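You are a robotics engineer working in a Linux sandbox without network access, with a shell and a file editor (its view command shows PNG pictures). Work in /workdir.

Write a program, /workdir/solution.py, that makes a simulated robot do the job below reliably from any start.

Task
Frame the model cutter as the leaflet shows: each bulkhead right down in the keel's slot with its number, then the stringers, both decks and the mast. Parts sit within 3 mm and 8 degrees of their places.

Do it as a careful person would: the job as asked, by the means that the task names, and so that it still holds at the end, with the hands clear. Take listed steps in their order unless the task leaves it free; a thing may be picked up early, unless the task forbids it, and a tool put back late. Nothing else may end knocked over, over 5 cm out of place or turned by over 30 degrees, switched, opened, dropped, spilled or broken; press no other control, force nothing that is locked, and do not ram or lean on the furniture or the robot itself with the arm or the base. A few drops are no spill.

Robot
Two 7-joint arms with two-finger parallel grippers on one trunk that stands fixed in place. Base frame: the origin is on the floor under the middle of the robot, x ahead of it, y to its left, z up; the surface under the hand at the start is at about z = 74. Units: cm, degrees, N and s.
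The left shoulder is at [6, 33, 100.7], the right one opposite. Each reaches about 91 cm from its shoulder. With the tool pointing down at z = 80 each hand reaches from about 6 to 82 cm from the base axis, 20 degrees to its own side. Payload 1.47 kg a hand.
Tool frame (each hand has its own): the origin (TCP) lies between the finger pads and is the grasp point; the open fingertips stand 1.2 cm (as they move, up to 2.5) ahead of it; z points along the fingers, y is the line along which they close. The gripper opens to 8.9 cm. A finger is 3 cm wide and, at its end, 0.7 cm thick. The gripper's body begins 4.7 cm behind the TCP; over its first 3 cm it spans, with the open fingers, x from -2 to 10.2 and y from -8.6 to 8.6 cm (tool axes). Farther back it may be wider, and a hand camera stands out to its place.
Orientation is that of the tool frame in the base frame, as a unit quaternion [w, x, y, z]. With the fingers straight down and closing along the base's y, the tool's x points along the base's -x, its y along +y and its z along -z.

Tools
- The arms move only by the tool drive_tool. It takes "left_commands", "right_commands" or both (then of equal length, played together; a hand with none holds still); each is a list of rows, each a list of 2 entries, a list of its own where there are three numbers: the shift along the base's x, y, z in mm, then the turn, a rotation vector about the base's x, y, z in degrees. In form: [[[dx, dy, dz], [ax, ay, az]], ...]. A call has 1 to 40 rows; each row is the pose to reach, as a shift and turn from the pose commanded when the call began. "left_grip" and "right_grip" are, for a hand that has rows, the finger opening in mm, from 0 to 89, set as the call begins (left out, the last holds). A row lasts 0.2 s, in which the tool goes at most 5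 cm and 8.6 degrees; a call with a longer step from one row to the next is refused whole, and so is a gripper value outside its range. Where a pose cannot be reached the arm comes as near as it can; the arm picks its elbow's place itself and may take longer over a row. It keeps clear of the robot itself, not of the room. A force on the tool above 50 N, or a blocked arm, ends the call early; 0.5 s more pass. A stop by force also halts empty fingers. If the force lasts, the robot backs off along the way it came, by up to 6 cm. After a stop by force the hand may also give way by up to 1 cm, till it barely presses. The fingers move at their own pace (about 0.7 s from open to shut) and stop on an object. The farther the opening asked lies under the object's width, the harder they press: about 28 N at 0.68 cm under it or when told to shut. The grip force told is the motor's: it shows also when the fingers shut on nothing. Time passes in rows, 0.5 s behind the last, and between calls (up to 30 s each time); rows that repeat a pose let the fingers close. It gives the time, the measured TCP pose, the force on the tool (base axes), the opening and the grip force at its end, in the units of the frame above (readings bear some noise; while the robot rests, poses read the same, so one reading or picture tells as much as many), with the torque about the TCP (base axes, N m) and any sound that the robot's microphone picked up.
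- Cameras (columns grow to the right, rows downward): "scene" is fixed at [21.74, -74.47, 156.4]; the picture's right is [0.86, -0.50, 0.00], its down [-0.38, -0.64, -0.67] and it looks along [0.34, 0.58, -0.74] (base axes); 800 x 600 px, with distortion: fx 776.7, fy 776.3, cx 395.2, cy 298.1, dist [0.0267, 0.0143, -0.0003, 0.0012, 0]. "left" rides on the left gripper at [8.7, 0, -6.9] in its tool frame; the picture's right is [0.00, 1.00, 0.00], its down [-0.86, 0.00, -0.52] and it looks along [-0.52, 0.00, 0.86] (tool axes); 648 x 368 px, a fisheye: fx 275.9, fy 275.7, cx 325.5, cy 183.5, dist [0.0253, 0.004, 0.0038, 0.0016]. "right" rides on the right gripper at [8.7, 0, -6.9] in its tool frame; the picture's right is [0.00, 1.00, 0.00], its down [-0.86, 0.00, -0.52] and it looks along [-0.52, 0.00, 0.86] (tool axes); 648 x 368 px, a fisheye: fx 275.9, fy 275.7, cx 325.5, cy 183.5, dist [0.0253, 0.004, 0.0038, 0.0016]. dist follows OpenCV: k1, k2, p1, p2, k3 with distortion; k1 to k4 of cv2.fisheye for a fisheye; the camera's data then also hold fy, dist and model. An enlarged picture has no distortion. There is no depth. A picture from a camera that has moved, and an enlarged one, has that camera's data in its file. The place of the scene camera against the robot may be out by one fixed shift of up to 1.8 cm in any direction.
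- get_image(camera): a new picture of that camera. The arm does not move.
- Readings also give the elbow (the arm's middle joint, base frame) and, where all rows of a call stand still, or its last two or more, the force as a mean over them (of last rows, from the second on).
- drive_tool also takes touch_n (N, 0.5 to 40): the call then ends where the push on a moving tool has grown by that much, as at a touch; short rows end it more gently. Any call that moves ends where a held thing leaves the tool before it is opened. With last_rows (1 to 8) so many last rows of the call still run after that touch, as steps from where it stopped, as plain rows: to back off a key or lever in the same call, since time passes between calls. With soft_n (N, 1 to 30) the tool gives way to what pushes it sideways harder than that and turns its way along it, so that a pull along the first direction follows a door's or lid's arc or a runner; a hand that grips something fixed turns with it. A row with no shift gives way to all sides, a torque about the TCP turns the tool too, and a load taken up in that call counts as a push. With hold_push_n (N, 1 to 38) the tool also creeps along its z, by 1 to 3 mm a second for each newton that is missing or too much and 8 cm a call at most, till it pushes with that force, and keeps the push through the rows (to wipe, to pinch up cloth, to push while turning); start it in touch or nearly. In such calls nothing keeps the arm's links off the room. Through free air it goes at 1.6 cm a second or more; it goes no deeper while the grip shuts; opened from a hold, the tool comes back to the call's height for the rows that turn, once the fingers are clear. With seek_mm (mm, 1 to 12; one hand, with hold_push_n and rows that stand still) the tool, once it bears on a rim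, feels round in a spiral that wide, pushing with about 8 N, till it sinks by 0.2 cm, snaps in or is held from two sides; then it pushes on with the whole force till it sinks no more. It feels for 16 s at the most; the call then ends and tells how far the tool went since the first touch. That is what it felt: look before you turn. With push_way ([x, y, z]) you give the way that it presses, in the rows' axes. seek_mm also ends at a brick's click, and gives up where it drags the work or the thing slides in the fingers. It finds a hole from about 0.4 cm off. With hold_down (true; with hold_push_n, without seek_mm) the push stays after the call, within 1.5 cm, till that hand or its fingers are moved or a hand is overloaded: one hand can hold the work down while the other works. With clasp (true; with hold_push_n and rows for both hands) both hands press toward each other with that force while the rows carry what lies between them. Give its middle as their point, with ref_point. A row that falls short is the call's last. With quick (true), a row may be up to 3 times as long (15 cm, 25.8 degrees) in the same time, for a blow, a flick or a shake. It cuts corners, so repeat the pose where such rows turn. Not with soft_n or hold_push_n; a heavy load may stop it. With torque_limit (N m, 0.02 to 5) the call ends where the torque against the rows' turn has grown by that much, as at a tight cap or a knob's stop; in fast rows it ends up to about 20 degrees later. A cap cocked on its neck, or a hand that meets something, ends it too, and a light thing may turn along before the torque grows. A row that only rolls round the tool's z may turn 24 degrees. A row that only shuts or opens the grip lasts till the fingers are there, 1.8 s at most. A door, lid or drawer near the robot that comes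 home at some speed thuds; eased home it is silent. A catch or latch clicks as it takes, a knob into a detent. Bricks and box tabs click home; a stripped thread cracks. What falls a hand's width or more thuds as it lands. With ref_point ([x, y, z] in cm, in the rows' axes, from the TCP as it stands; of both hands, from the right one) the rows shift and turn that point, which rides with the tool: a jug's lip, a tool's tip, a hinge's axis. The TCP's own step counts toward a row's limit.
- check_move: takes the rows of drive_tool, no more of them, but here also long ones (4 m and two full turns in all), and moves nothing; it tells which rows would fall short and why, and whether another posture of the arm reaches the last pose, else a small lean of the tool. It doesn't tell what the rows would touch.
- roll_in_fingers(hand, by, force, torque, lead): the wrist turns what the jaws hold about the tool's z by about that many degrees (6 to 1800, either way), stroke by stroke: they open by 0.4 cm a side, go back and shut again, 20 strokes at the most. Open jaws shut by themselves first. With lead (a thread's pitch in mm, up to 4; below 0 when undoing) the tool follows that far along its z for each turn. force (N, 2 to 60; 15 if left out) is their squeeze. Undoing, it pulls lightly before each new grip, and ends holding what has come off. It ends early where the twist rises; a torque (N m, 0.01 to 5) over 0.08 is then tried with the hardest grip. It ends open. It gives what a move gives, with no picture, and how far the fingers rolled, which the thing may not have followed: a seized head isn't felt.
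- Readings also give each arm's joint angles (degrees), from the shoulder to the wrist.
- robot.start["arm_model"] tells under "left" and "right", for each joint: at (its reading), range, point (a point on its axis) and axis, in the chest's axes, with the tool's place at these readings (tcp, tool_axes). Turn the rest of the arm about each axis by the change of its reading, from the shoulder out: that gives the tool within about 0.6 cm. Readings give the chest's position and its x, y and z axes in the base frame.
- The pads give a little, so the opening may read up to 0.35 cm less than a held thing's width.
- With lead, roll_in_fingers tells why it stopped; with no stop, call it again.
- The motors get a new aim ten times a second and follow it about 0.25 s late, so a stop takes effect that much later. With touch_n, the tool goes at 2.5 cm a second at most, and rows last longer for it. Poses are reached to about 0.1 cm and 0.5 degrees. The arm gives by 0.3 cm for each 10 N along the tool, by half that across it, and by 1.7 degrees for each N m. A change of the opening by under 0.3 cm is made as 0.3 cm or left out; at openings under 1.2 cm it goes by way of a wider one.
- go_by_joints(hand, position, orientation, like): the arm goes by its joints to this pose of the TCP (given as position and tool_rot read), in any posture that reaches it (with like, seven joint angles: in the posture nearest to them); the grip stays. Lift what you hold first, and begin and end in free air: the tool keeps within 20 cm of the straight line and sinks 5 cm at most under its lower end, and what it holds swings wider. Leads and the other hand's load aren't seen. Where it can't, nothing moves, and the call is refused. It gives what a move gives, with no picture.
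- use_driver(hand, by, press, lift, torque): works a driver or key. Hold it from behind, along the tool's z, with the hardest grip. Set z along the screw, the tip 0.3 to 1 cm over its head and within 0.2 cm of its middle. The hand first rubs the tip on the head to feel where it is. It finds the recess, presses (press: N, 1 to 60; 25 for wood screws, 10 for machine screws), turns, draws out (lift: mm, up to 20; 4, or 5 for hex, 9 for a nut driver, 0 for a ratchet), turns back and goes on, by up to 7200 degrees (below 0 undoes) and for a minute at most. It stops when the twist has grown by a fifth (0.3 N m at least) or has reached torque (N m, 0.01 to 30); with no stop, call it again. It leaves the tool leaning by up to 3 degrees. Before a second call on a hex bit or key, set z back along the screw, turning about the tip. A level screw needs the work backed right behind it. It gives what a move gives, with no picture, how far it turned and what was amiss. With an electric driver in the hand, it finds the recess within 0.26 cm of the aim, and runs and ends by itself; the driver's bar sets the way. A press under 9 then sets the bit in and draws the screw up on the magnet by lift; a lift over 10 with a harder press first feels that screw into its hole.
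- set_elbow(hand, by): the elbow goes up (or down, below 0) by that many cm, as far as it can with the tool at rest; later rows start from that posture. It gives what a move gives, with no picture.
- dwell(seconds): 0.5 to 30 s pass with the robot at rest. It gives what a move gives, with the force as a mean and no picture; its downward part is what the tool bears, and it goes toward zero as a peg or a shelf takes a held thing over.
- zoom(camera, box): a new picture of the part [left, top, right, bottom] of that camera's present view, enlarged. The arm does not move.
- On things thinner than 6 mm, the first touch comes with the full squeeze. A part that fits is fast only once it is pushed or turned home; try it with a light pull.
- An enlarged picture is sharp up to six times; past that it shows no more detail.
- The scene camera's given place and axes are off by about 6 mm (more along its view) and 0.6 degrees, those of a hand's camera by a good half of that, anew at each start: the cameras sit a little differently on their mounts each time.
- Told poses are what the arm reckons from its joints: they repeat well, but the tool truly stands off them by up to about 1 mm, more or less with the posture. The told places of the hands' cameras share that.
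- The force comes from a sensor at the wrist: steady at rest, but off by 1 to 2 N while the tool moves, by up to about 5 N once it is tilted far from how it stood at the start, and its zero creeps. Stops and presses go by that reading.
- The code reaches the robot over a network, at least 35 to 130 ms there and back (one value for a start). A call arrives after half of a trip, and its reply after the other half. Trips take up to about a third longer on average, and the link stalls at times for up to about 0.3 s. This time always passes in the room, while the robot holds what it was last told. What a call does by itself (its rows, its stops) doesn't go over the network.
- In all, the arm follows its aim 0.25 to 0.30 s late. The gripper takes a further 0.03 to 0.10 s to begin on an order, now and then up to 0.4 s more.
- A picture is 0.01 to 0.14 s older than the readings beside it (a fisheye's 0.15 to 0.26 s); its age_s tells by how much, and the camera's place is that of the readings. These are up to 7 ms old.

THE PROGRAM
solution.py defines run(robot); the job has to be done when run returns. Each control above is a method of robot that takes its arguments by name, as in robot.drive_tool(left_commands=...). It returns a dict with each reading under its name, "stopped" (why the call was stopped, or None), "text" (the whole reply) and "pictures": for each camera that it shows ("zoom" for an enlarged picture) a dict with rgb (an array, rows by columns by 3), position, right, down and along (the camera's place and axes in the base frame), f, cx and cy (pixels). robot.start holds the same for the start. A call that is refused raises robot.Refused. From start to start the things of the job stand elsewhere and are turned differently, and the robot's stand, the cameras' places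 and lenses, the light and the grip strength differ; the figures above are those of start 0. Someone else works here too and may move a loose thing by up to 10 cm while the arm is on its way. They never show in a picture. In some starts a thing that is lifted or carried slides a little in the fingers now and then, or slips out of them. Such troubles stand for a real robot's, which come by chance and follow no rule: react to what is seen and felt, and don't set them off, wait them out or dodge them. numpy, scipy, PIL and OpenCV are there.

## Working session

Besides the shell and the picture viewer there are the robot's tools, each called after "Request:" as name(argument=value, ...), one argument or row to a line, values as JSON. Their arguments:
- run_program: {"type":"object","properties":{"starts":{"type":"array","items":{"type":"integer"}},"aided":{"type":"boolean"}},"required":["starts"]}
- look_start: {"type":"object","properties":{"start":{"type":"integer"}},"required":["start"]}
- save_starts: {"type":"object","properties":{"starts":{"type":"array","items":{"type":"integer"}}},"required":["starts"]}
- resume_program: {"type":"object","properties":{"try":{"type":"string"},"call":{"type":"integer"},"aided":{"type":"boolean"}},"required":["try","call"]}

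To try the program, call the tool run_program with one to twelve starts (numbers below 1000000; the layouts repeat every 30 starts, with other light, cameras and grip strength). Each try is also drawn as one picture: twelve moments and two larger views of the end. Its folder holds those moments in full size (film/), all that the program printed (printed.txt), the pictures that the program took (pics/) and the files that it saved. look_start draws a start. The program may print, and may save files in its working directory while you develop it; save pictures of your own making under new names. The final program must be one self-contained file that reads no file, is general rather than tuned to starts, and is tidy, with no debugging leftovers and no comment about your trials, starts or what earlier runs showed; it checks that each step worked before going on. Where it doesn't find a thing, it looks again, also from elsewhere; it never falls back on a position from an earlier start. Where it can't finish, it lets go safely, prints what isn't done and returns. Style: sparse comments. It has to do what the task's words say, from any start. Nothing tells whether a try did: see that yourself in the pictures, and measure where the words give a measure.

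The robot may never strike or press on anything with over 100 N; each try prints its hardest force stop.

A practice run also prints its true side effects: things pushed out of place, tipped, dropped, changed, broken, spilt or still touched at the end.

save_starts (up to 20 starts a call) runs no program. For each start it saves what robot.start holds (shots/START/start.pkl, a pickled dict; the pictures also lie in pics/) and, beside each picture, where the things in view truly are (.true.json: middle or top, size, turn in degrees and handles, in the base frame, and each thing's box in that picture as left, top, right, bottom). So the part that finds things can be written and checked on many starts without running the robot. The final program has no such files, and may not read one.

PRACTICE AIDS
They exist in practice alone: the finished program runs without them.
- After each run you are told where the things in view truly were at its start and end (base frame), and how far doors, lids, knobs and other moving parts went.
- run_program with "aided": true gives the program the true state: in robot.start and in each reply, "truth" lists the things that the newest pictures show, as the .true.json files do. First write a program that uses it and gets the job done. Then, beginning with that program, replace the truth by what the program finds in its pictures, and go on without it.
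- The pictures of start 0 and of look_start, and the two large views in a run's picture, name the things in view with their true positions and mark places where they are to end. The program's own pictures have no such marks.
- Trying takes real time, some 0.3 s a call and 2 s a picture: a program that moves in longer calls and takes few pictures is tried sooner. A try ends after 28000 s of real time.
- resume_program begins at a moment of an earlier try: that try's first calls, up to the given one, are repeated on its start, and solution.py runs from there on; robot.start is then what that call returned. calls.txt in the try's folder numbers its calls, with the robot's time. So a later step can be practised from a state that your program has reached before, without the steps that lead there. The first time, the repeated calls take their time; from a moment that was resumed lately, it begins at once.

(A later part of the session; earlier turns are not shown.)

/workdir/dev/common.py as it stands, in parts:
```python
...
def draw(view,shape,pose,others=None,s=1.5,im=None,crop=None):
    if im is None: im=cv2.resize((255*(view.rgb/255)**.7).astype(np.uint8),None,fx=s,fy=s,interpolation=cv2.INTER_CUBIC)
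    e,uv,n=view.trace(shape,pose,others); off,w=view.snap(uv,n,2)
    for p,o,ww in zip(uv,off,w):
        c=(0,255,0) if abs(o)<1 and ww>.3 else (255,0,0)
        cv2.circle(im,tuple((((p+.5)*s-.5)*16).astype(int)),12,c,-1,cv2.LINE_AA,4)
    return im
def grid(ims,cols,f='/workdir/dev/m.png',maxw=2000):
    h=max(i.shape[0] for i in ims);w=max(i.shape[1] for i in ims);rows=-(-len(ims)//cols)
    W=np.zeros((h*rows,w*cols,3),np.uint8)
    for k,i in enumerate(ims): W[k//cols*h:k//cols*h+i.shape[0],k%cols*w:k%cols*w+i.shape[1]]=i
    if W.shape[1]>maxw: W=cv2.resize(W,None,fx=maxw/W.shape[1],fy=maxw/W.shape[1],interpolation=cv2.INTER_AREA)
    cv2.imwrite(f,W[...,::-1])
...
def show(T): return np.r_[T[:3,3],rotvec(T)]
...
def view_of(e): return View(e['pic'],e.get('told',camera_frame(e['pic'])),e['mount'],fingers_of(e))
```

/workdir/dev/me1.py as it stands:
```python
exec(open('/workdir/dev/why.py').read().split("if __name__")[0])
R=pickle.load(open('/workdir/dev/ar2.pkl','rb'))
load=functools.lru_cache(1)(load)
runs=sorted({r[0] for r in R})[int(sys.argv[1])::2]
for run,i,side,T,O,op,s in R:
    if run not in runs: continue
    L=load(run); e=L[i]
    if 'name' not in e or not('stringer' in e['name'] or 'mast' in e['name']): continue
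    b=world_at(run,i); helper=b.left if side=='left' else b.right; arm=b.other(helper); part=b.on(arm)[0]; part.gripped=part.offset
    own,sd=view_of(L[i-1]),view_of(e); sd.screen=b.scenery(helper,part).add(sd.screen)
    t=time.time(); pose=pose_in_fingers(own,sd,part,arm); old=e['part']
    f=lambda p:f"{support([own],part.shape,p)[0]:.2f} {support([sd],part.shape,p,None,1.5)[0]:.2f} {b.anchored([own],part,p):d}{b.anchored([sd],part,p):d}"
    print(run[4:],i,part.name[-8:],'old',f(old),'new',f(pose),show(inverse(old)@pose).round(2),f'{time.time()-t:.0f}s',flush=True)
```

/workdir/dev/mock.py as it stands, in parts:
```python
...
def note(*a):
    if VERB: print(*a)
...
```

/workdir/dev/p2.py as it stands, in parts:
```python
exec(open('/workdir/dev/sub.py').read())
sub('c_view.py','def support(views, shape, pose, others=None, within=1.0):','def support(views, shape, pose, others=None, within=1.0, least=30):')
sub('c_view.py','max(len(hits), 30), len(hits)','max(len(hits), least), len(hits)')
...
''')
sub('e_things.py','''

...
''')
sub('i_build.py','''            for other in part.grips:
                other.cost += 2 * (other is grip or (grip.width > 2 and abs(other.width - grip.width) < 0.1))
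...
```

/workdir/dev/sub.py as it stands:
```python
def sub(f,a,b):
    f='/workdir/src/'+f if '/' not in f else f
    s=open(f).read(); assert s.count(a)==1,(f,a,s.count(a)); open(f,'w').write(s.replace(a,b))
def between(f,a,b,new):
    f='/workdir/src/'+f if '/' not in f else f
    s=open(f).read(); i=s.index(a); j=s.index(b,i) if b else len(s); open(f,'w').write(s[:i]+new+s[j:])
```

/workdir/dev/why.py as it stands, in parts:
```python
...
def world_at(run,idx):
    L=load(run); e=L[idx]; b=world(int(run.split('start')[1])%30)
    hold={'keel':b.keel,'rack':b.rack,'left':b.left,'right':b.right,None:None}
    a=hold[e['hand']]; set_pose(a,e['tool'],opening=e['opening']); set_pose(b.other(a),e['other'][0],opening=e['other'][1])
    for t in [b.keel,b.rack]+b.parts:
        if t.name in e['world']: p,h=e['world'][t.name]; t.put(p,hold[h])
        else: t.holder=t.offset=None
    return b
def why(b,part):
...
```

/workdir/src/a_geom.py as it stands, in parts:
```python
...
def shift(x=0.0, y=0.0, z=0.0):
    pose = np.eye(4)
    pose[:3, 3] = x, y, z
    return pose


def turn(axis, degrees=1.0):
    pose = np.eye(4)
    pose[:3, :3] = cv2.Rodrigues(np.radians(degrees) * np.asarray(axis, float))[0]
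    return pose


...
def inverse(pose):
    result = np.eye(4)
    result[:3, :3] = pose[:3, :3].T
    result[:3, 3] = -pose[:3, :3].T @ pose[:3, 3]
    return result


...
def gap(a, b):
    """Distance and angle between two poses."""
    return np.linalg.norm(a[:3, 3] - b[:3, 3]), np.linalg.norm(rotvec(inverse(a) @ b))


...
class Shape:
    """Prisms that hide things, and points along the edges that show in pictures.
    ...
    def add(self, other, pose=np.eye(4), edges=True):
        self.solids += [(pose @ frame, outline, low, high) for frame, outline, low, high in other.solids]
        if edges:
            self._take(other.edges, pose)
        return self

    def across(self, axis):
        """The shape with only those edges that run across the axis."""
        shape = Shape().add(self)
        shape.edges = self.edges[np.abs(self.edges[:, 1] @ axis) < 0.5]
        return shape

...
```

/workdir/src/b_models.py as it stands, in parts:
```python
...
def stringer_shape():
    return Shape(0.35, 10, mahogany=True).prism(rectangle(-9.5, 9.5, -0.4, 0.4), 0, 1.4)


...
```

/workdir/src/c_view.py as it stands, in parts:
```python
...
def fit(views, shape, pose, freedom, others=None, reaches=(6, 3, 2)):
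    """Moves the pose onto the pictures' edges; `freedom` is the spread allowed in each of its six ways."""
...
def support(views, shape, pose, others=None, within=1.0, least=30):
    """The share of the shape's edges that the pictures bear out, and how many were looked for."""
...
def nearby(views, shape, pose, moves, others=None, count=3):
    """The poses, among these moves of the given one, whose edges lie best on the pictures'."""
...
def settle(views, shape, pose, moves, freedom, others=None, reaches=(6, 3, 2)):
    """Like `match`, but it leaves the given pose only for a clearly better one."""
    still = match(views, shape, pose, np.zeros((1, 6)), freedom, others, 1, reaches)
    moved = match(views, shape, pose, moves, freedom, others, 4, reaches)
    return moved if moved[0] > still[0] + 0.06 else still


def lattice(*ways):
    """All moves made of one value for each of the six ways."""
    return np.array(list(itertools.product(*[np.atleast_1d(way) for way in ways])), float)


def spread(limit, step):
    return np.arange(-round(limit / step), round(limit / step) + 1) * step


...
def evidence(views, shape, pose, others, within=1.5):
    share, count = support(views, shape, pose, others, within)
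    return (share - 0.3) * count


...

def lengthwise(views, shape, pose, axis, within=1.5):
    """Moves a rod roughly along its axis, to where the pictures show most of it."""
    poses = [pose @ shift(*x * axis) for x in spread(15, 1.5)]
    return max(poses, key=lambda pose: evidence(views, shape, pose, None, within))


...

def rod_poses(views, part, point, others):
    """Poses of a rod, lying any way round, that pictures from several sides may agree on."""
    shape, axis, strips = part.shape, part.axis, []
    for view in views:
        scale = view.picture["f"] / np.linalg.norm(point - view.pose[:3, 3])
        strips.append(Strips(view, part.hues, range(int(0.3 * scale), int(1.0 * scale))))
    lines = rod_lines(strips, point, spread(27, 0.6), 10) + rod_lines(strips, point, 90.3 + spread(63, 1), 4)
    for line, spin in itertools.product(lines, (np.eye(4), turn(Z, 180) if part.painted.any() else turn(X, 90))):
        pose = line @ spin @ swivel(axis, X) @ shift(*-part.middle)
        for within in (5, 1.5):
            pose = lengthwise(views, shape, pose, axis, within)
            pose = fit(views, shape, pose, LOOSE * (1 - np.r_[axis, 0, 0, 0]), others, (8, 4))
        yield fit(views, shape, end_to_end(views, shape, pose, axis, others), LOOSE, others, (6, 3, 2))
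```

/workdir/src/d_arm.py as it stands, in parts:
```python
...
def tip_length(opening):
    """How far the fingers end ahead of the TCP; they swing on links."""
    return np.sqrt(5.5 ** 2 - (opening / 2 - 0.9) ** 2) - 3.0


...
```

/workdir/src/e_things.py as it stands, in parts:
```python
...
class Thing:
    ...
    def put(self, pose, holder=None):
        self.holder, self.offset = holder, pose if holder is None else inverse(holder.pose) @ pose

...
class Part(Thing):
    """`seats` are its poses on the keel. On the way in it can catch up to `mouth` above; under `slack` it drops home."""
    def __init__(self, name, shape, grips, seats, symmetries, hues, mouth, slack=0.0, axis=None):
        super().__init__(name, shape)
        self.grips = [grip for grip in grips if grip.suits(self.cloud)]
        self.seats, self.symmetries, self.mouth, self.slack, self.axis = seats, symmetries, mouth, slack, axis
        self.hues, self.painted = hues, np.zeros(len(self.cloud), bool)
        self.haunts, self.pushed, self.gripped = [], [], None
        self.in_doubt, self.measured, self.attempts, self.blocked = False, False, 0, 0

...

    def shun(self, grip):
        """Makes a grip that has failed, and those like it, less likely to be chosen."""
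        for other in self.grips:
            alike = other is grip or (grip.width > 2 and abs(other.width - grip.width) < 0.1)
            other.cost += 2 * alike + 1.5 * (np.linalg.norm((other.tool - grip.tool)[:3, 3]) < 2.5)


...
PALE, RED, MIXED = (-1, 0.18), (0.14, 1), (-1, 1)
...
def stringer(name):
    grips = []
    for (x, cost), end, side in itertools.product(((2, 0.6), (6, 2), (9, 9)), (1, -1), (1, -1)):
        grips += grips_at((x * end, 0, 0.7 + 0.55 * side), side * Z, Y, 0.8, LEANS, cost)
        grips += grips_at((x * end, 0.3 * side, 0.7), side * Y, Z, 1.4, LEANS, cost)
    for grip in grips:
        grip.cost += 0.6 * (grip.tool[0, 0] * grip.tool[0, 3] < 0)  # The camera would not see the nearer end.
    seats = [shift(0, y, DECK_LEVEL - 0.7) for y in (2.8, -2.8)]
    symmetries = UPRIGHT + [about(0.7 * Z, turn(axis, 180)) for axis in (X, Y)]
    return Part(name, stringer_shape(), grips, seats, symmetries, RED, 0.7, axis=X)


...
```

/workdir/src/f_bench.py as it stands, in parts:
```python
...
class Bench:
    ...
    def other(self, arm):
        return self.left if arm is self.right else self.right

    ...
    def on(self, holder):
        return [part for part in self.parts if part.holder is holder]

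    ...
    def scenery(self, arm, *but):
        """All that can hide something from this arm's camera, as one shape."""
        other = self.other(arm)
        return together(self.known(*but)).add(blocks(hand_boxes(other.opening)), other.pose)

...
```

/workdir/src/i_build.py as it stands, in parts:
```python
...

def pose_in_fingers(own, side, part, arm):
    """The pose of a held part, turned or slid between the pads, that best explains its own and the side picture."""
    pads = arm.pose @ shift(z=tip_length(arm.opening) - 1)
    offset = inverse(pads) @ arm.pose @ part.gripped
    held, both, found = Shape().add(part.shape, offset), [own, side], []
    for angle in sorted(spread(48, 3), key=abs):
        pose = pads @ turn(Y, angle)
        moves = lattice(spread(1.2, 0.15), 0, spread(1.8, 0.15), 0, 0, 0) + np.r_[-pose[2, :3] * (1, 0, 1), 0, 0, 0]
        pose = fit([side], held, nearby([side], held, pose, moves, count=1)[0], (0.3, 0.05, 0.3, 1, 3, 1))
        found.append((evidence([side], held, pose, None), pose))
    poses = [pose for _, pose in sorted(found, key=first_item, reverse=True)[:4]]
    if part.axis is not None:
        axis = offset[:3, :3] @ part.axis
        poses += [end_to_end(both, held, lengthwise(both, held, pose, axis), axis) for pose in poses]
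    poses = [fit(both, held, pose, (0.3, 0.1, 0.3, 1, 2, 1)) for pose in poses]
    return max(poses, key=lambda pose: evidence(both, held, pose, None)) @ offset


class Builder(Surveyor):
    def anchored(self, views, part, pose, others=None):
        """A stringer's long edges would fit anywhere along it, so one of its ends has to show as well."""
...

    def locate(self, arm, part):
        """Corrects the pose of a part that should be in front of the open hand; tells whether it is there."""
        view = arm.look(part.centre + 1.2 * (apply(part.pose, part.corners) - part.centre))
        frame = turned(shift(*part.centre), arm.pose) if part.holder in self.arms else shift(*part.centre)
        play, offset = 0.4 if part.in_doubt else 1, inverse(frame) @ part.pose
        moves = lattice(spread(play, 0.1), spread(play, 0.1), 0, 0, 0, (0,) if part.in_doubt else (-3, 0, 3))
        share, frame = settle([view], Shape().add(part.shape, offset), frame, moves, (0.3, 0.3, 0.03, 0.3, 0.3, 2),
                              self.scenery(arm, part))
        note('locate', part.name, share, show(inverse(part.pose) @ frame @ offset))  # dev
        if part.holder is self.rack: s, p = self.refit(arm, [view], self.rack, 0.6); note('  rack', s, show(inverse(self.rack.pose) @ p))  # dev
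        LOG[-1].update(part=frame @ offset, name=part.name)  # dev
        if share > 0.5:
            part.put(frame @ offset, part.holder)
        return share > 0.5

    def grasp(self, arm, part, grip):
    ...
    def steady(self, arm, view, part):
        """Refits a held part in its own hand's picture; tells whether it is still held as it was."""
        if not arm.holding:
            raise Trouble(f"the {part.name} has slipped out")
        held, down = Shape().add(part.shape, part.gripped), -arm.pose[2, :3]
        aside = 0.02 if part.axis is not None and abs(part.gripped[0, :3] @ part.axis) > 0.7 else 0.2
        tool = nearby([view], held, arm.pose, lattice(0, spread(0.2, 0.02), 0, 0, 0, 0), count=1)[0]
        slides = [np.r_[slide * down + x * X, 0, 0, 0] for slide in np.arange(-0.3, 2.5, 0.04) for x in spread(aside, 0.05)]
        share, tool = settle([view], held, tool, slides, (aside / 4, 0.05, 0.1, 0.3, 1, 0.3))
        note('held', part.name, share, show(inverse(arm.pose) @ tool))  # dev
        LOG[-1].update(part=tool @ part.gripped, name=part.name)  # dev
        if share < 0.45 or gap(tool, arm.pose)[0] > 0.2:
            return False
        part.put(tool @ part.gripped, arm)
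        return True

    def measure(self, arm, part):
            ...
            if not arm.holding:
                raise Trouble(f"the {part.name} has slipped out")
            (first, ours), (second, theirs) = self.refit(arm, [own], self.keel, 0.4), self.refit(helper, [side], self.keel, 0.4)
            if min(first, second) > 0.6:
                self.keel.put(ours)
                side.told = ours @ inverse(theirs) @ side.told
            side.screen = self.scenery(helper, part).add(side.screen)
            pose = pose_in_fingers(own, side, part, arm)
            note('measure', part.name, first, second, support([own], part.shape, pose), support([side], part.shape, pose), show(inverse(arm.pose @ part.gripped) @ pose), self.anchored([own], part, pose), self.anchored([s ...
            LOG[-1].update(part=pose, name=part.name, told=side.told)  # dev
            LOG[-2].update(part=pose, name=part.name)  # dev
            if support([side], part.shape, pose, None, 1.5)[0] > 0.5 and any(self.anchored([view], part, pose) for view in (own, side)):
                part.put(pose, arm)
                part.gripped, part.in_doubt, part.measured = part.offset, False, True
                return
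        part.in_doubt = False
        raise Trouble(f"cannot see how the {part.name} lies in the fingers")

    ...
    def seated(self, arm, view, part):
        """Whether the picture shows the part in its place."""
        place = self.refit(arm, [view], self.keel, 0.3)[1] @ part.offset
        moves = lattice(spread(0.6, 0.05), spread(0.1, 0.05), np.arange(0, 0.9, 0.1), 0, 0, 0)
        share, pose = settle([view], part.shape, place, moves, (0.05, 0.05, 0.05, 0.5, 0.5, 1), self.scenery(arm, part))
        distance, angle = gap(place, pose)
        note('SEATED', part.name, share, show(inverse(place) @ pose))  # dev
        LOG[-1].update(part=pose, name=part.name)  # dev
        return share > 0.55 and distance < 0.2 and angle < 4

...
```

```bash
cd /workdir && grep -n "^\[\(6[4-9]\|7[0-9]\) " runs/031_start38/notes.txt | cut -c1-200; cat > dev/me2.py <<'EOF'
exec(open('/workdir/dev/why.py').read().split("if __name__")[0])
load=functools.lru_cache(1)(load)
ims=[]
for a in sys.argv[1:]:
    run,i=a.split(':'); i=int(i); L=load(run); e=L[i]
    b=world_at(run,i); helper=b.left if e['hand']=='left' else b.right; arm=b.other(helper); part=b.on(arm)[0]; part.gripped=part.offset
    own,sd=view_of(L[i-1]),view_of(e); sd.screen=b.scenery(helper,part).add(sd.screen)
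    pose=pose_in_fingers(own,sd,part,arm)
    print(a,support([own],part.shape,pose),support([sd],part.shape,pose,None,1.5),b.anchored([own],part,pose),b.anchored([sd],part,pose),show(inverse(part.pose)@pose), 'tool in part',(inverse(pose)@arm.pose)[:3,3])
    ims+=[draw(v,part.shape,pose,s=1) for v in (own,sd)]
grid(ims,4)
EOF
python3 dev/me2.py 031_start38:68 031_start38:70 031_start82:78 031_start82:80
```

```text
149:[64 584] SEATED bulkhead 7 0.87 [0 -0 0 -0.04 -0.03 -0.05]
150:[64 584] SEATED bulkhead 8 0.91 [-0.01 -0 0 0.02 0 -0.01]
151:[64 584] SEATED bulkhead 9 0.91 [-0.01 -0.01 0 0.01 0.01 -0.07]
152:[64 584] PICK first stringer right 0.67 0.80 [-2 0 2.63 180 0 0] 0.00
153:[65 594] locate first stringer 0.95 [-0 0 -0 -0 -0.05 -0.1]
154:[65 603] grasp False 0.80 0.80 [0.02 -0.02 -0.07 -0 0.05 0.26] [0.6 0.3 0.6]
155:[66 611] held first stringer 0.26 [-0 -0.01 0 -0.01 -0 0.02]
156:[66 611]   keel 0.97 [0.03 -0.01 -0.03 0.01 -0.03 -0.01] 509
157:[66 619] short None [0.9 2.08 -0.34 -0.07 -0.15 -0.07] [64.4 10.5 2.9 94.8 -23 68.9 -101.6]
158:[68 619] measure first stringer 0.96 0.93 [0.06 0.1 0.04 0.05 -0.06 0.2] (0.11 55) (0.37 183) [0.84 -0.03 1.43 0.21 8.55 0.25]
159:[68 619] detour there is no free way for the left arm
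160:[70 636] measure first stringer 0.96 0.84 [-0 0.07 0.01 -0.02 -0.01 0.16] (0.13 53) (0.40 173) [1.07 -0.05 1.22 0.17 1.55 0.43]
161:[71 644] held first stringer 0.17 [0.01 -0.02 0.3 -0 -0.03 0.07]
162:[71 644]   keel 0.97 [-0.01 -0.02 -0 -0.01 -0.01 0.01] 571
163:[72 648] held first stringer 0.14 [-0 -0.02 -0 -0 -0.04 0.06]
164:[72 648]   keel 0.95 [-0.01 0.06 0.01 0.02 0.01 0.01] 463
165:[72 654]   push [0 0] 0.00 [0.02 -0.05 -0.58 0.07 0.08 -0.15] [0.7 0.2 0.6] False
166:[73 659] SEATED first stringer 0.34 [-0.45 0.11 -0 0.02 -0.01 0.1]
167:[76 676]   stand keel 0.93 [0.03 -0.01 -0 -0.02 -0.04 -0.01]
168:[76 676]   stand rack 0.98 [0.01 -0.03 -0 -0.01 -0.05 0.08]
169:[76 676]   identify first stringer 2 0 False
170:[76 676]   identify first stringer 30 0.93 [48.51 -27.01 83 -5.71 1.7 93.95]
171:[79 700]   stand keel 0.91 [-0 -0.01 -0 -0.02 0.03 0.01]
172:[79 700]   stand rack 0.96 [-0 -0.01 -0 -0 0.01 -0.02]
173:[79 700]   identify first stringer 3 0.94 [48.49 -27.01 82.99 -5.59 2 93.91]
174:[79 700] PICK first stringer right 0.67 0.80 [-2 0 2.63 180 0 0] 5.29
031_start38:68 (np.float64(0.2), 24) (np.float64(0.6640625), 128) True True [13.145  0.012 -2.715  0.024  0.437 -0.007] tool in part [-15.207  -0.012   5.155]
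031_start38:70 (np.float64(0.2727272727272727), 44) (np.float64(0.8859060402684564), 149) True False [ 8.781  0.062 -1.03   0.39  -0.856  0.264] tool in part [-10.748   0.013   3.748]
031_start82:78 (np.float64(0.16071428571428573), 56) (np.float64(0.4482758620689655), 174) False True [-6.141  0.027 -1.523 -0.274  5.723  0.124] tool in part [ 7.692 -0.066  4.833]
031_start82:80 (np.float64(0.6904761904761905), 126) (np.float64(0.8431372549019608), 102) True True [ 6.677 -0.012  0.008  0.021 -0.358  0.001] tool in part [-4.666  0.013  2.541]
```

View /workdir/dev/m.png

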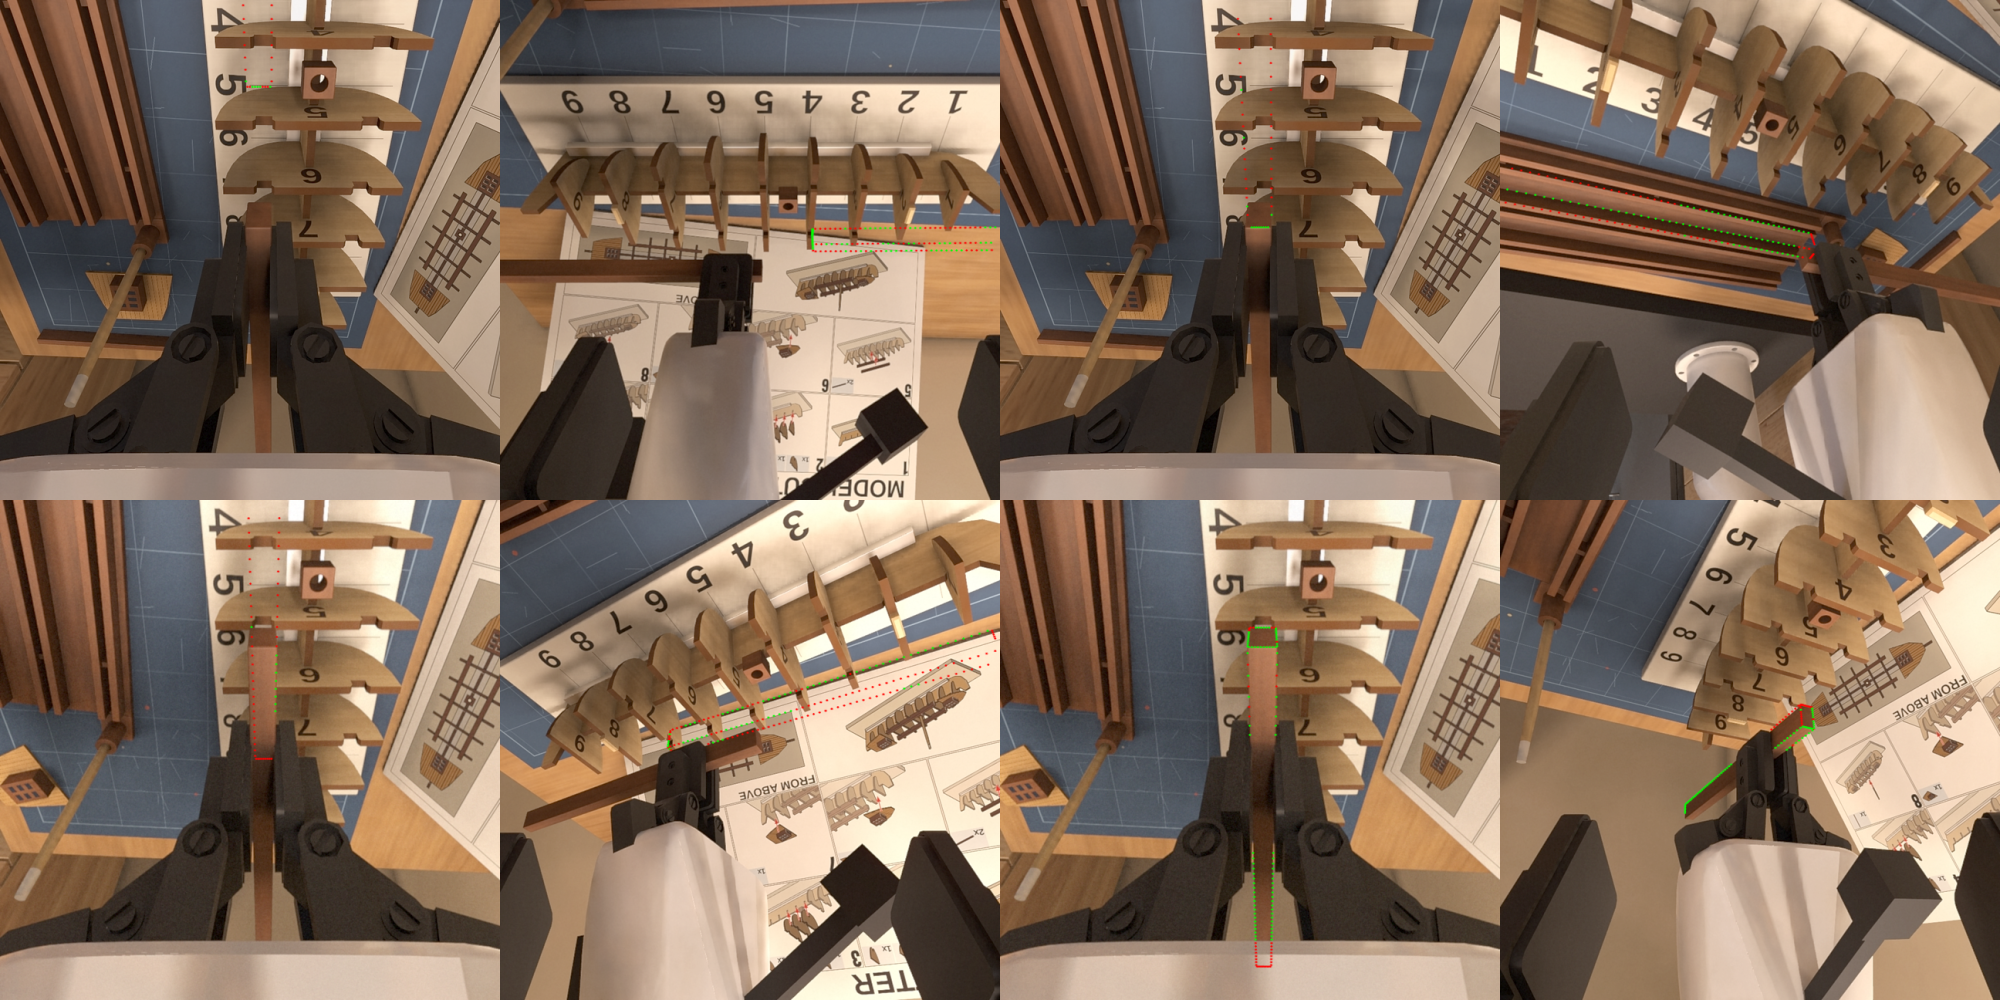

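```bash
cd /workdir && cat > dev/p3.py <<'EOF'
exec(open('/workdir/dev/sub.py').read())
import shutil
old=open('/workdir/old/src8/c_view.py').read()
between('c_view.py','def lengthwise(views',None,old[old.index('def rod_poses(views'):])
between('i_build.py','''    for angle in sorted(spread(48, 3), key=abs):''','''    return max(poses, key=lambda pose: evidence(both''','''    starts = [pads @ turn(Y, angle) for angle in sorted(spread(48, 3), key=abs)]
    if part.axis is not None:
        starts += [pads @ shift(*offset[:3, :3] @ part.axis * x) for x in spread(12, 1.5) if abs(x) > 2]
    for pose in starts:
        moves = lattice(spread(1.65, 0.15), 0, spread(1.8, 0.15), 0, 0, 0) + np.r_[-pose[2, :3] * (1, 0, 1), 0, 0, 0]
        pose = fit([side], held, nearby([side], held, pose, moves, count=1)[0], (0.3, 0.05, 0.3, 1, 3, 1))
        found.append((evidence([side], held, pose, None) + evidence([own], held, pose, None, 4), pose))
    poses = [fit(both, held, pose, (0.3, 0.1, 0.3, 1, 2, 1)) for _, pose in sorted(found, key=first_item, reverse=True)[:5]]
''')
EOF
python3 dev/p3.py; grep -n "measure.*stringer" runs/031_start61/notes.txt runs/031_start54/notes.txt | cut -c1-150; python3 dev/me2.py 031_start38:68 031_start38:70 031_start82:78 031_start82:80 031_start82:85 031_start82:97 031_start82:102 031_start82:104
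```

```text
031_start38:68 (np.float64(0.573170731707317), 82) (np.float64(0.9389312977099237), 131) True True [-9.329  0.007 -0.026 -0.192 -0.026 -0.008] tool in part [ 7.308 -0.015  2.579]
031_start38:70 (np.float64(0.6195652173913043), 92) (np.float64(0.768595041322314), 121) True True [-9.344  0.015 -0.025  0.139  0.049  0.001] tool in part [ 7.32  -0.009  2.588]
031_start82:78 (np.float64(0.664), 125) (np.float64(0.965034965034965), 143) True True [ 6.643 -0.002  0.019  0.558 -0.089  0.005] tool in part [-4.644  0.026  2.507]
031_start82:80 (np.float64(0.6904761904761905), 126) (np.float64(0.8543689320388349), 103) True True [ 6.677 -0.01   0.005  0.131 -0.34  -0.002] tool in part [-4.667  0.015  2.542]
031_start82:85 (np.float64(0.75), 68) (np.float64(0.8445945945945946), 148) True True [ 7.129  0.012 -0.067 -0.53   0.714  0.264] tool in part [ 2.834 -0.011 -1.445]
031_start82:97 (np.float64(0.8192771084337349), 83) (np.float64(0.6932515337423313), 163) True True [ 4.716  0.003 -0.076  0.305  0.225 -0.124] tool in part [ 4.524 -0.012 -1.424]
031_start82:102 (np.float64(0.746031746031746), 126) (np.float64(0.9333333333333333), 150) True True [ 6.023  0.006  0.054  0.595 -0.545  0.101] tool in part [-3.997  0.027  2.467]
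031_start82:104 (np.float64(0.7380952380952381), 126) (np.float64(0.8761904761904762), 105) True True [ 6.051 -0.004  0.046  0.176 -0.826  0.072] tool in part [-4.012  0.016  2.494]
```

View /workdir/dev/m.png

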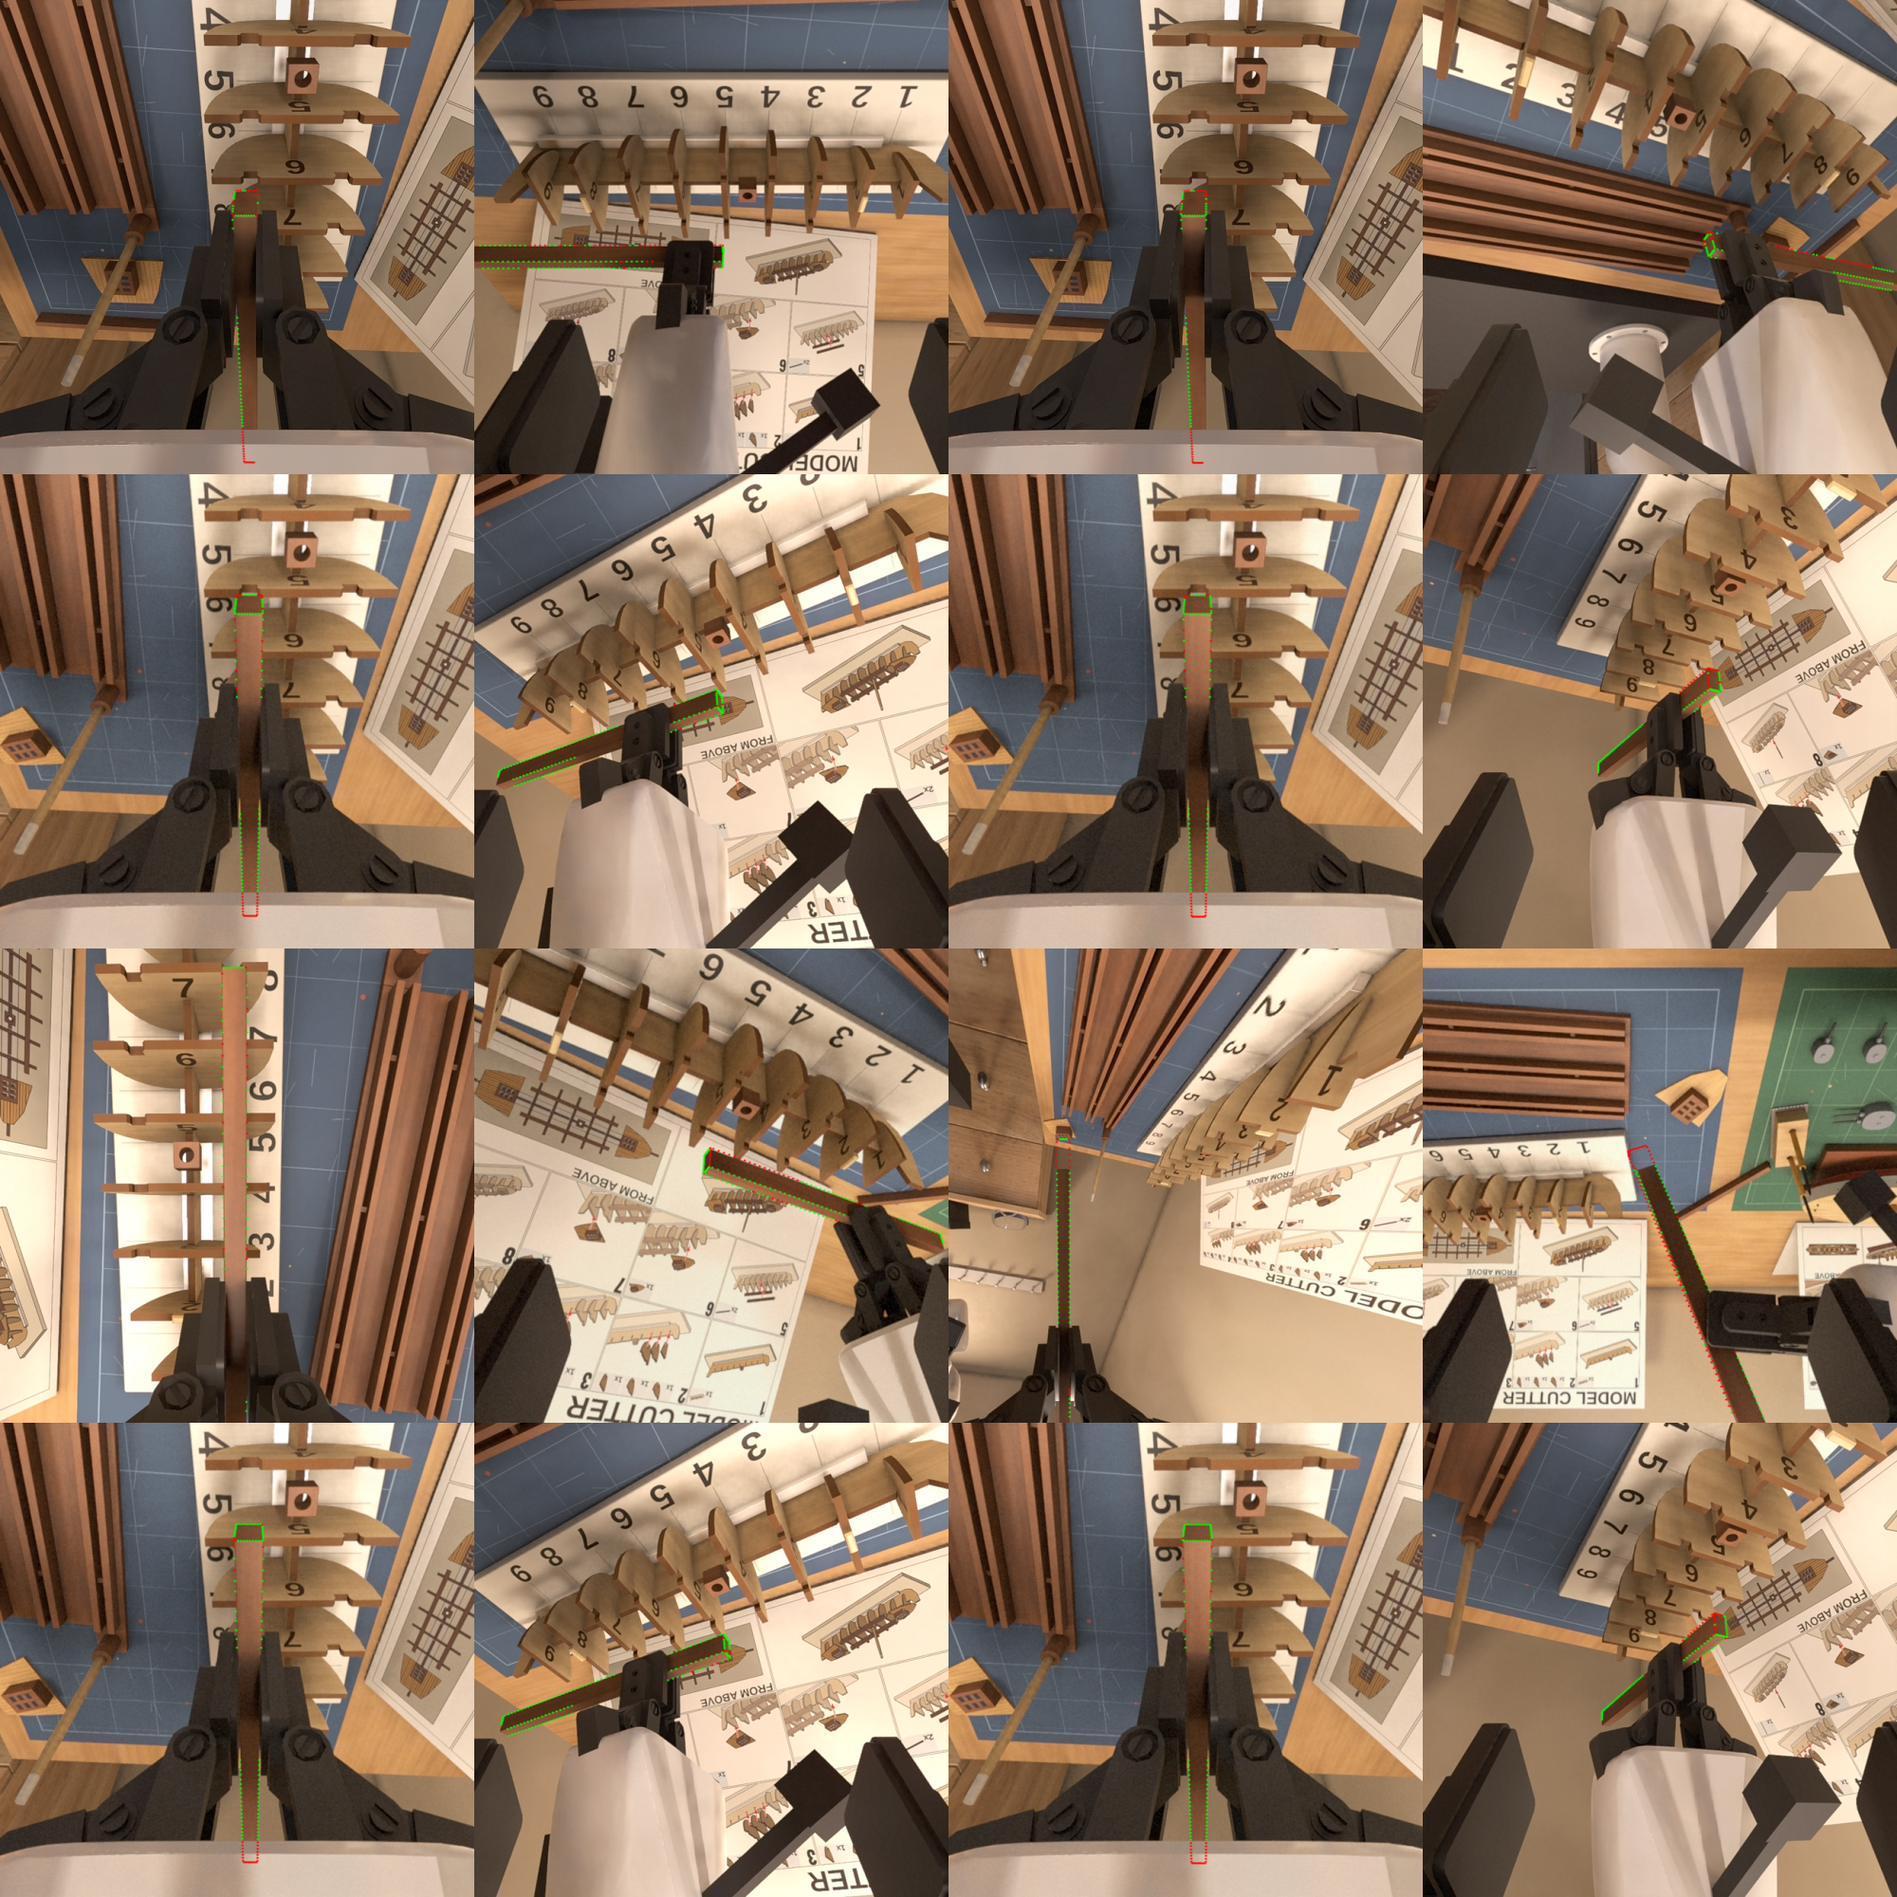

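```bash
cd /workdir && cat > dev/me3.py <<'EOF'
exec(open('/workdir/dev/why.py').read().split("if __name__")[0])
run,i='031_start82',97; L=load(run); e=L[i]
b=world_at(run,i); helper=b.left if e['hand']=='left' else b.right; arm=b.other(helper); part=b.on(arm)[0]; part.gripped=part.offset
own,sd=view_of(L[i-1]),view_of(e); sd.screen=b.scenery(helper,part).add(sd.screen)
pose=pose_in_fingers(own,sd,part,arm); ends=part.shape.across(X)
for x in np.arange(-.4,2.1,.1):
    T=pose@shift(x)
    print(round(x,1),[ (round(evidence([v],part.shape,T,None),1),round(support([v],ends,T,None,1.5,8)[0],2),support([v],ends,T,None,1.5,8)[1]) for v in (own,sd)])
EOF
python3 dev/me3.py | sed 's/np.float..//g'
```

```text
-0.4 [((36.8), (0.0), 19), ((64.8), (0.37), 27)]
-0.3 [((48.5), (0.9), 10), ((64.6), (0.4), 25)]
-0.2 [((42.1), (0.3), 10), ((65.9), (0.43), 23)]
-0.1 [((41.1), (0.2), 10), ((68.2), (0.48), 21)]
-0.0 [((48.1), (0.9), 10), ((64.1), (0.3), 20)]
0.1 [((43.1), (0.5), 10), ((57.4), (0.1), 20)]
0.2 [((48.0), (0.8), 10), ((55.1), (0.0), 20)]
0.3 [((41.7), (0.2), 10), ((56.8), (0.0), 20)]
0.4 [((44.7), (0.4), 10), ((57.0), (0.0), 20)]
0.5 [((47.3), (0.7), 10), ((58.0), (0.0), 20)]
0.6 [((42.3), (0.2), 10), ((57.7), (0.05), 20)]
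0.7 [((40.3), (0.0), 10), ((60.3), (0.1), 20)]
0.8 [((38.3), (0.0), 10), ((61.6), (0.2), 20)]
0.9 [((40.2), (0.0), 10), ((58.3), (0.1), 20)]
1.0 [((39.9), (0.0), 10), ((60.0), (0.2), 20)]
1.1 [((39.9), (0.0), 10), ((70.2), (0.6), 20)]
1.2 [((39.5), (0.0), 10), ((73.2), (0.7), 20)]
1.3 [((39.5), (0.0), 10), ((68.9), (0.6), 20)]
1.4 [((39.5), (0.0), 10), ((72.2), (0.65), 20)]
1.5 [((39.5), (0.0), 10), ((68.8), (0.55), 20)]
1.6 [((40.4), (0.0), 10), ((64.5), (0.35), 20)]
1.7 [((50.1), (1.0), 10), ((67.5), (0.7), 20)]
1.8 [((40.1), (0.0), 10), ((68.7), (0.65), 20)]
1.9 [((38.7), (0.0), 10), ((65.7), (0.35), 20)]
2.0 [((38.7), (0.0), 10), ((58.4), (0.15), 20)]
```

```bash
cd /workdir && cat > dev/p4.py <<'EOF'
exec(open('/workdir/dev/sub.py').read())
between('i_build.py','def pose_in_fingers','    def locate(self','''def pose_in_fingers(own, side, part, arm):
    """The pose of a held part, turned or slid between the pads, that best explains its own and the side picture."""
    pads = arm.pose @ shift(z=tip_length(arm.opening) - 1)
    offset = inverse(pads) @ arm.pose @ part.gripped
    held, both, found = Shape().add(part.shape, offset), [own, side], []
    starts = [pads @ turn(Y, angle) for angle in sorted(spread(48, 3), key=abs)]
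    if part.ends:
        starts += [pads @ shift(*x * offset[:3, 0]) for x in spread(12, 1.5)]
    for pose in starts:
        moves = lattice(spread(1.2, 0.15), 0, spread(1.8, 0.15), 0, 0, 0) + np.r_[-pose[2, :3] * (1, 0, 1), 0, 0, 0]
        pose = fit([side], held, nearby([side], held, pose, moves, count=1)[0], (0.3, 0.05, 0.3, 1, 3, 1))
        found.append((evidence([side], held, pose, None) + evidence([own], held, pose, None, 4), pose))
    poses = [fit(both, held, pose, (0.3, 0.1, 0.3, 1, 2, 1)) for _, pose in sorted(found, key=first_item, reverse=True)[:5]]
    poses = [pose @ offset @ shift(x) for pose in poses for x in (spread(2, 0.08) if part.ends else [0])]
    return max(poses, key=lambda pose: evidence(both, part.shape, pose, None))


class Builder(Surveyor):
''')
sub('i_build.py',"self.anchored([own], part, pose), self.anchored([side], part, pose))","part.anchored([own], pose), part.anchored([side], pose))")
sub('i_build.py',"and any(self.anchored([view], part, pose) for view in (own, side)):","and part.anchored([own, side], pose):")
sub('e_things.py',"        self.hues, self.painted = hues, np.zeros(len(self.cloud), bool)\n","        self.hues, self.painted, self.ends = hues, np.zeros(len(self.cloud), bool), None\n")
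sub('e_things.py','''
    def shun(self''','''
    def anchored(self, views, pose, others=None):
        """A stringer's long edges would fit anywhere along it, so one of its ends has to show as well."""
        return not self.ends or any(support([view], self.ends, pose @ shift(x), others, 1.5, 8)[0] >= 0.4
                                    for view in views for x in spread(0.12, 0.04))

    def shun(self''')
sub('e_things.py','''    return Part(name, stringer_shape(), grips, seats, symmetries, RED, 0.7, axis=X)
''','''    part = Part(name, stringer_shape(), grips, seats, symmetries, RED, 0.7, axis=X)
    part.ends = part.shape.across(X)
    return part
''')
sub('i_build.py','''        share, frame = settle([view], Shape().add(part.shape, offset), frame, moves, (0.3, 0.3, 0.03, 0.3, 0.3, 2),
                              self.scenery(arm, part))
''','''        others = self.scenery(arm, part)
        share, frame = settle([view], Shape().add(part.shape, offset), frame, moves, (0.3, 0.3, 0.03, 0.3, 0.3, 2), others)
''')
sub('i_build.py','''        if share > 0.5:
            part.put(frame @ offset, part.holder)
        return share > 0.5
''','''        found = share > 0.5 and (part.in_doubt or part.anchored([view], frame @ offset, others))
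        if found:
            part.put(frame @ offset, part.holder)
        return found
''')
sub('i_build.py',"note('locate', part.name, share, show(inverse(part.pose) @ frame @ offset))","note('locate', part.name, share, show(inverse(part.pose) @ frame @ offset), part.anchored([view], frame @ offset, others))")
sub('i_build.py',"note('held', part.name, share, show(inverse(arm.pose) @ tool))","note('held', part.name, share, show(inverse(arm.pose) @ tool), part.anchored([view], tool @ part.gripped))")
sub('i_build.py',"        if share < 0.45 or gap(tool, arm.pose)[0] > 0.2:","        if share < 0.45 or gap(tool, arm.pose)[0] > 0.2 or not part.anchored([view], tool @ part.gripped):")
sub('i_build.py','''        share, pose = settle([view], part.shape, place, moves, (0.05, 0.05, 0.05, 0.5, 0.5, 1), self.scenery(arm, part))
''','''        others = self.scenery(arm, part)
        share, pose = settle([view], part.shape, place, moves, (0.05, 0.05, 0.05, 0.5, 0.5, 1), others)
''')
sub('i_build.py',"note('SEATED', part.name, share, show(inverse(place) @ pose))","note('SEATED', part.name, share, show(inverse(place) @ pose), part.anchored([view], pose, others))")
sub('i_build.py',"return share > 0.55 and distance < 0.2 and angle < 4","return share > 0.55 and distance < 0.2 and angle < 4 and part.anchored([view], pose, others)")
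EOF
python3 dev/p4.py; sed -i 's/b.anchored(\[\([a-z]*\)\],part,\([a-z]*\))/part.anchored([\1],\2)/g' dev/me1.py dev/me2.py
sed -i "s/if 'name' not in e or not.*/if 'name' not in e: continue/; s/    print(run\[4:\],i/    if gap(old,pose)[0]>.06 or gap(old,pose)[1]>.6 or support([sd],part.shape,pose,None,1.5)[0]<.7 or support([own],part.shape,pose)[0]<.45: print(run[4:],i/" dev/me1.py
(timeout 570 python3 dev/me1.py 0 > dev/o0.txt 2>&1 &) ; timeout 570 python3 dev/me1.py 1 > dev/o1.txt 2>&1; sleep 5; cat dev/o0.txt dev/o1.txt | sed 's/  */ /g'| cut -c1-150; pgrep -f me1.py
```

```text
start47 63 stringer old 0.73 0.70 11 new 0.73 0.70 11 [-0. -0. 0. 0. -0. 0.] 4s
start31 103 mast old 0.74 0.99 11 new 0.79 0.99 11 [ 0.01 -0. -0.11 0.01 -0.13 0. ] 1s
start58 65 lkhead 7 old 0.40 0.47 11 new 0.40 0.47 11 [ 0. 0. -0. -0. 0. 0.] 2s
start58 67 lkhead 7 old 0.40 0.53 11 new 0.40 0.53 11 [-0. -0. 0. 0. 0. 0.] 2s
start38 68 stringer old 0.11 0.48 01 new 0.57 0.94 11 [-10.02 -0.05 2.62 -0.4 8.52 0.26] 4s
start38 70 stringer old 0.13 0.57 00 new 0.24 0.94 10 [ 6.5 0.05 -0.05 0.17 0.63 0.66] 4s
start38 120 mast old 0.74 0.95 11 new 0.67 0.91 11 [ 0.03 -0.01 -0.1 -0.15 -0.32 0. ] 1s
start57 77 lkhead 8 old 0.69 0.60 11 new 0.52 0.60 11 [-0. -0.02 -0.01 0.02 -0.03 -0.15] 2s
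start61 107 aft deck old 0.74 0.82 11 new 0.57 0.46 11 [ 0.08 -0.02 -0.12 -0.45 0.88 -0.25] 2s
start61 111 aft deck old 0.75 0.77 11 new 0.19 0.72 11 [ 0.05 0. -0.19 0.97 -2.24 -0.53] 2s
start61 115 aft deck old 0.75 0.76 11 new 0.62 0.59 11 [ 0.03 0.02 -0.06 0.29 0.65 0.46] 2s
start61 119 aft deck old 0.72 0.86 11 new 0.60 0.46 11 [ 0.04 0.02 -0.07 -0.15 0.99 0.47] 2s
start61 123 aft deck old 0.17 0.80 11 new 0.59 0.47 11 [ 0.01 -0.01 0.1 -1.49 2.69 0.48] 2s
start61 134 aft deck old 0.20 0.82 11 new 0.73 0.75 11 [-0.06 0.05 0.28 -0.34 1.58 0.74] 2s
start61 138 aft deck old 0.78 0.45 11 new 0.78 0.45 11 [-0. 0. 0. 0. 0. 0.] 2s
start61 152 aft deck old 0.78 0.83 11 new 0.54 0.36 11 [ 0.07 -0.01 -0.12 -0.13 1.22 -0.11] 2s
start61 163 aft deck old 0.76 0.74 11 new 0.24 0.69 11 [ 0.01 0.03 -0.24 -0.24 -4.53 0.11] 2s
start61 173 aft deck old 0.74 0.70 11 new 0.60 0.44 11 [ 0.06 -0.02 -0.11 -0.36 0.95 -0.24] 2s
start61 177 aft deck old 0.68 0.65 11 new 0.58 0.51 11 [ 0.05 -0.01 -0.08 -0.19 0.5 -0.06] 2s
start61 181 aft deck old 0.71 0.78 11 new 0.57 0.57 11 [ 0.04 0.01 -0.08 0.04 0.88 0.34] 2s
start61 189 aft deck old 0.75 0.73 11 new 0.64 0.64 11 [ 0.03 -0.02 0.01 -0.13 -0.77 -0.34] 2s
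start61 193 aft deck old 0.80 0.80 11 new 0.67 0.60 11 [ 0.02 0.01 -0.05 0.28 0.67 0.3 ] 2s
start67 51 lkhead 6 old 0.41 0.91 11 new 0.41 0.91 11 [ 0. -0. 0. 0. 0. -0.] 2s
11600
11602
```

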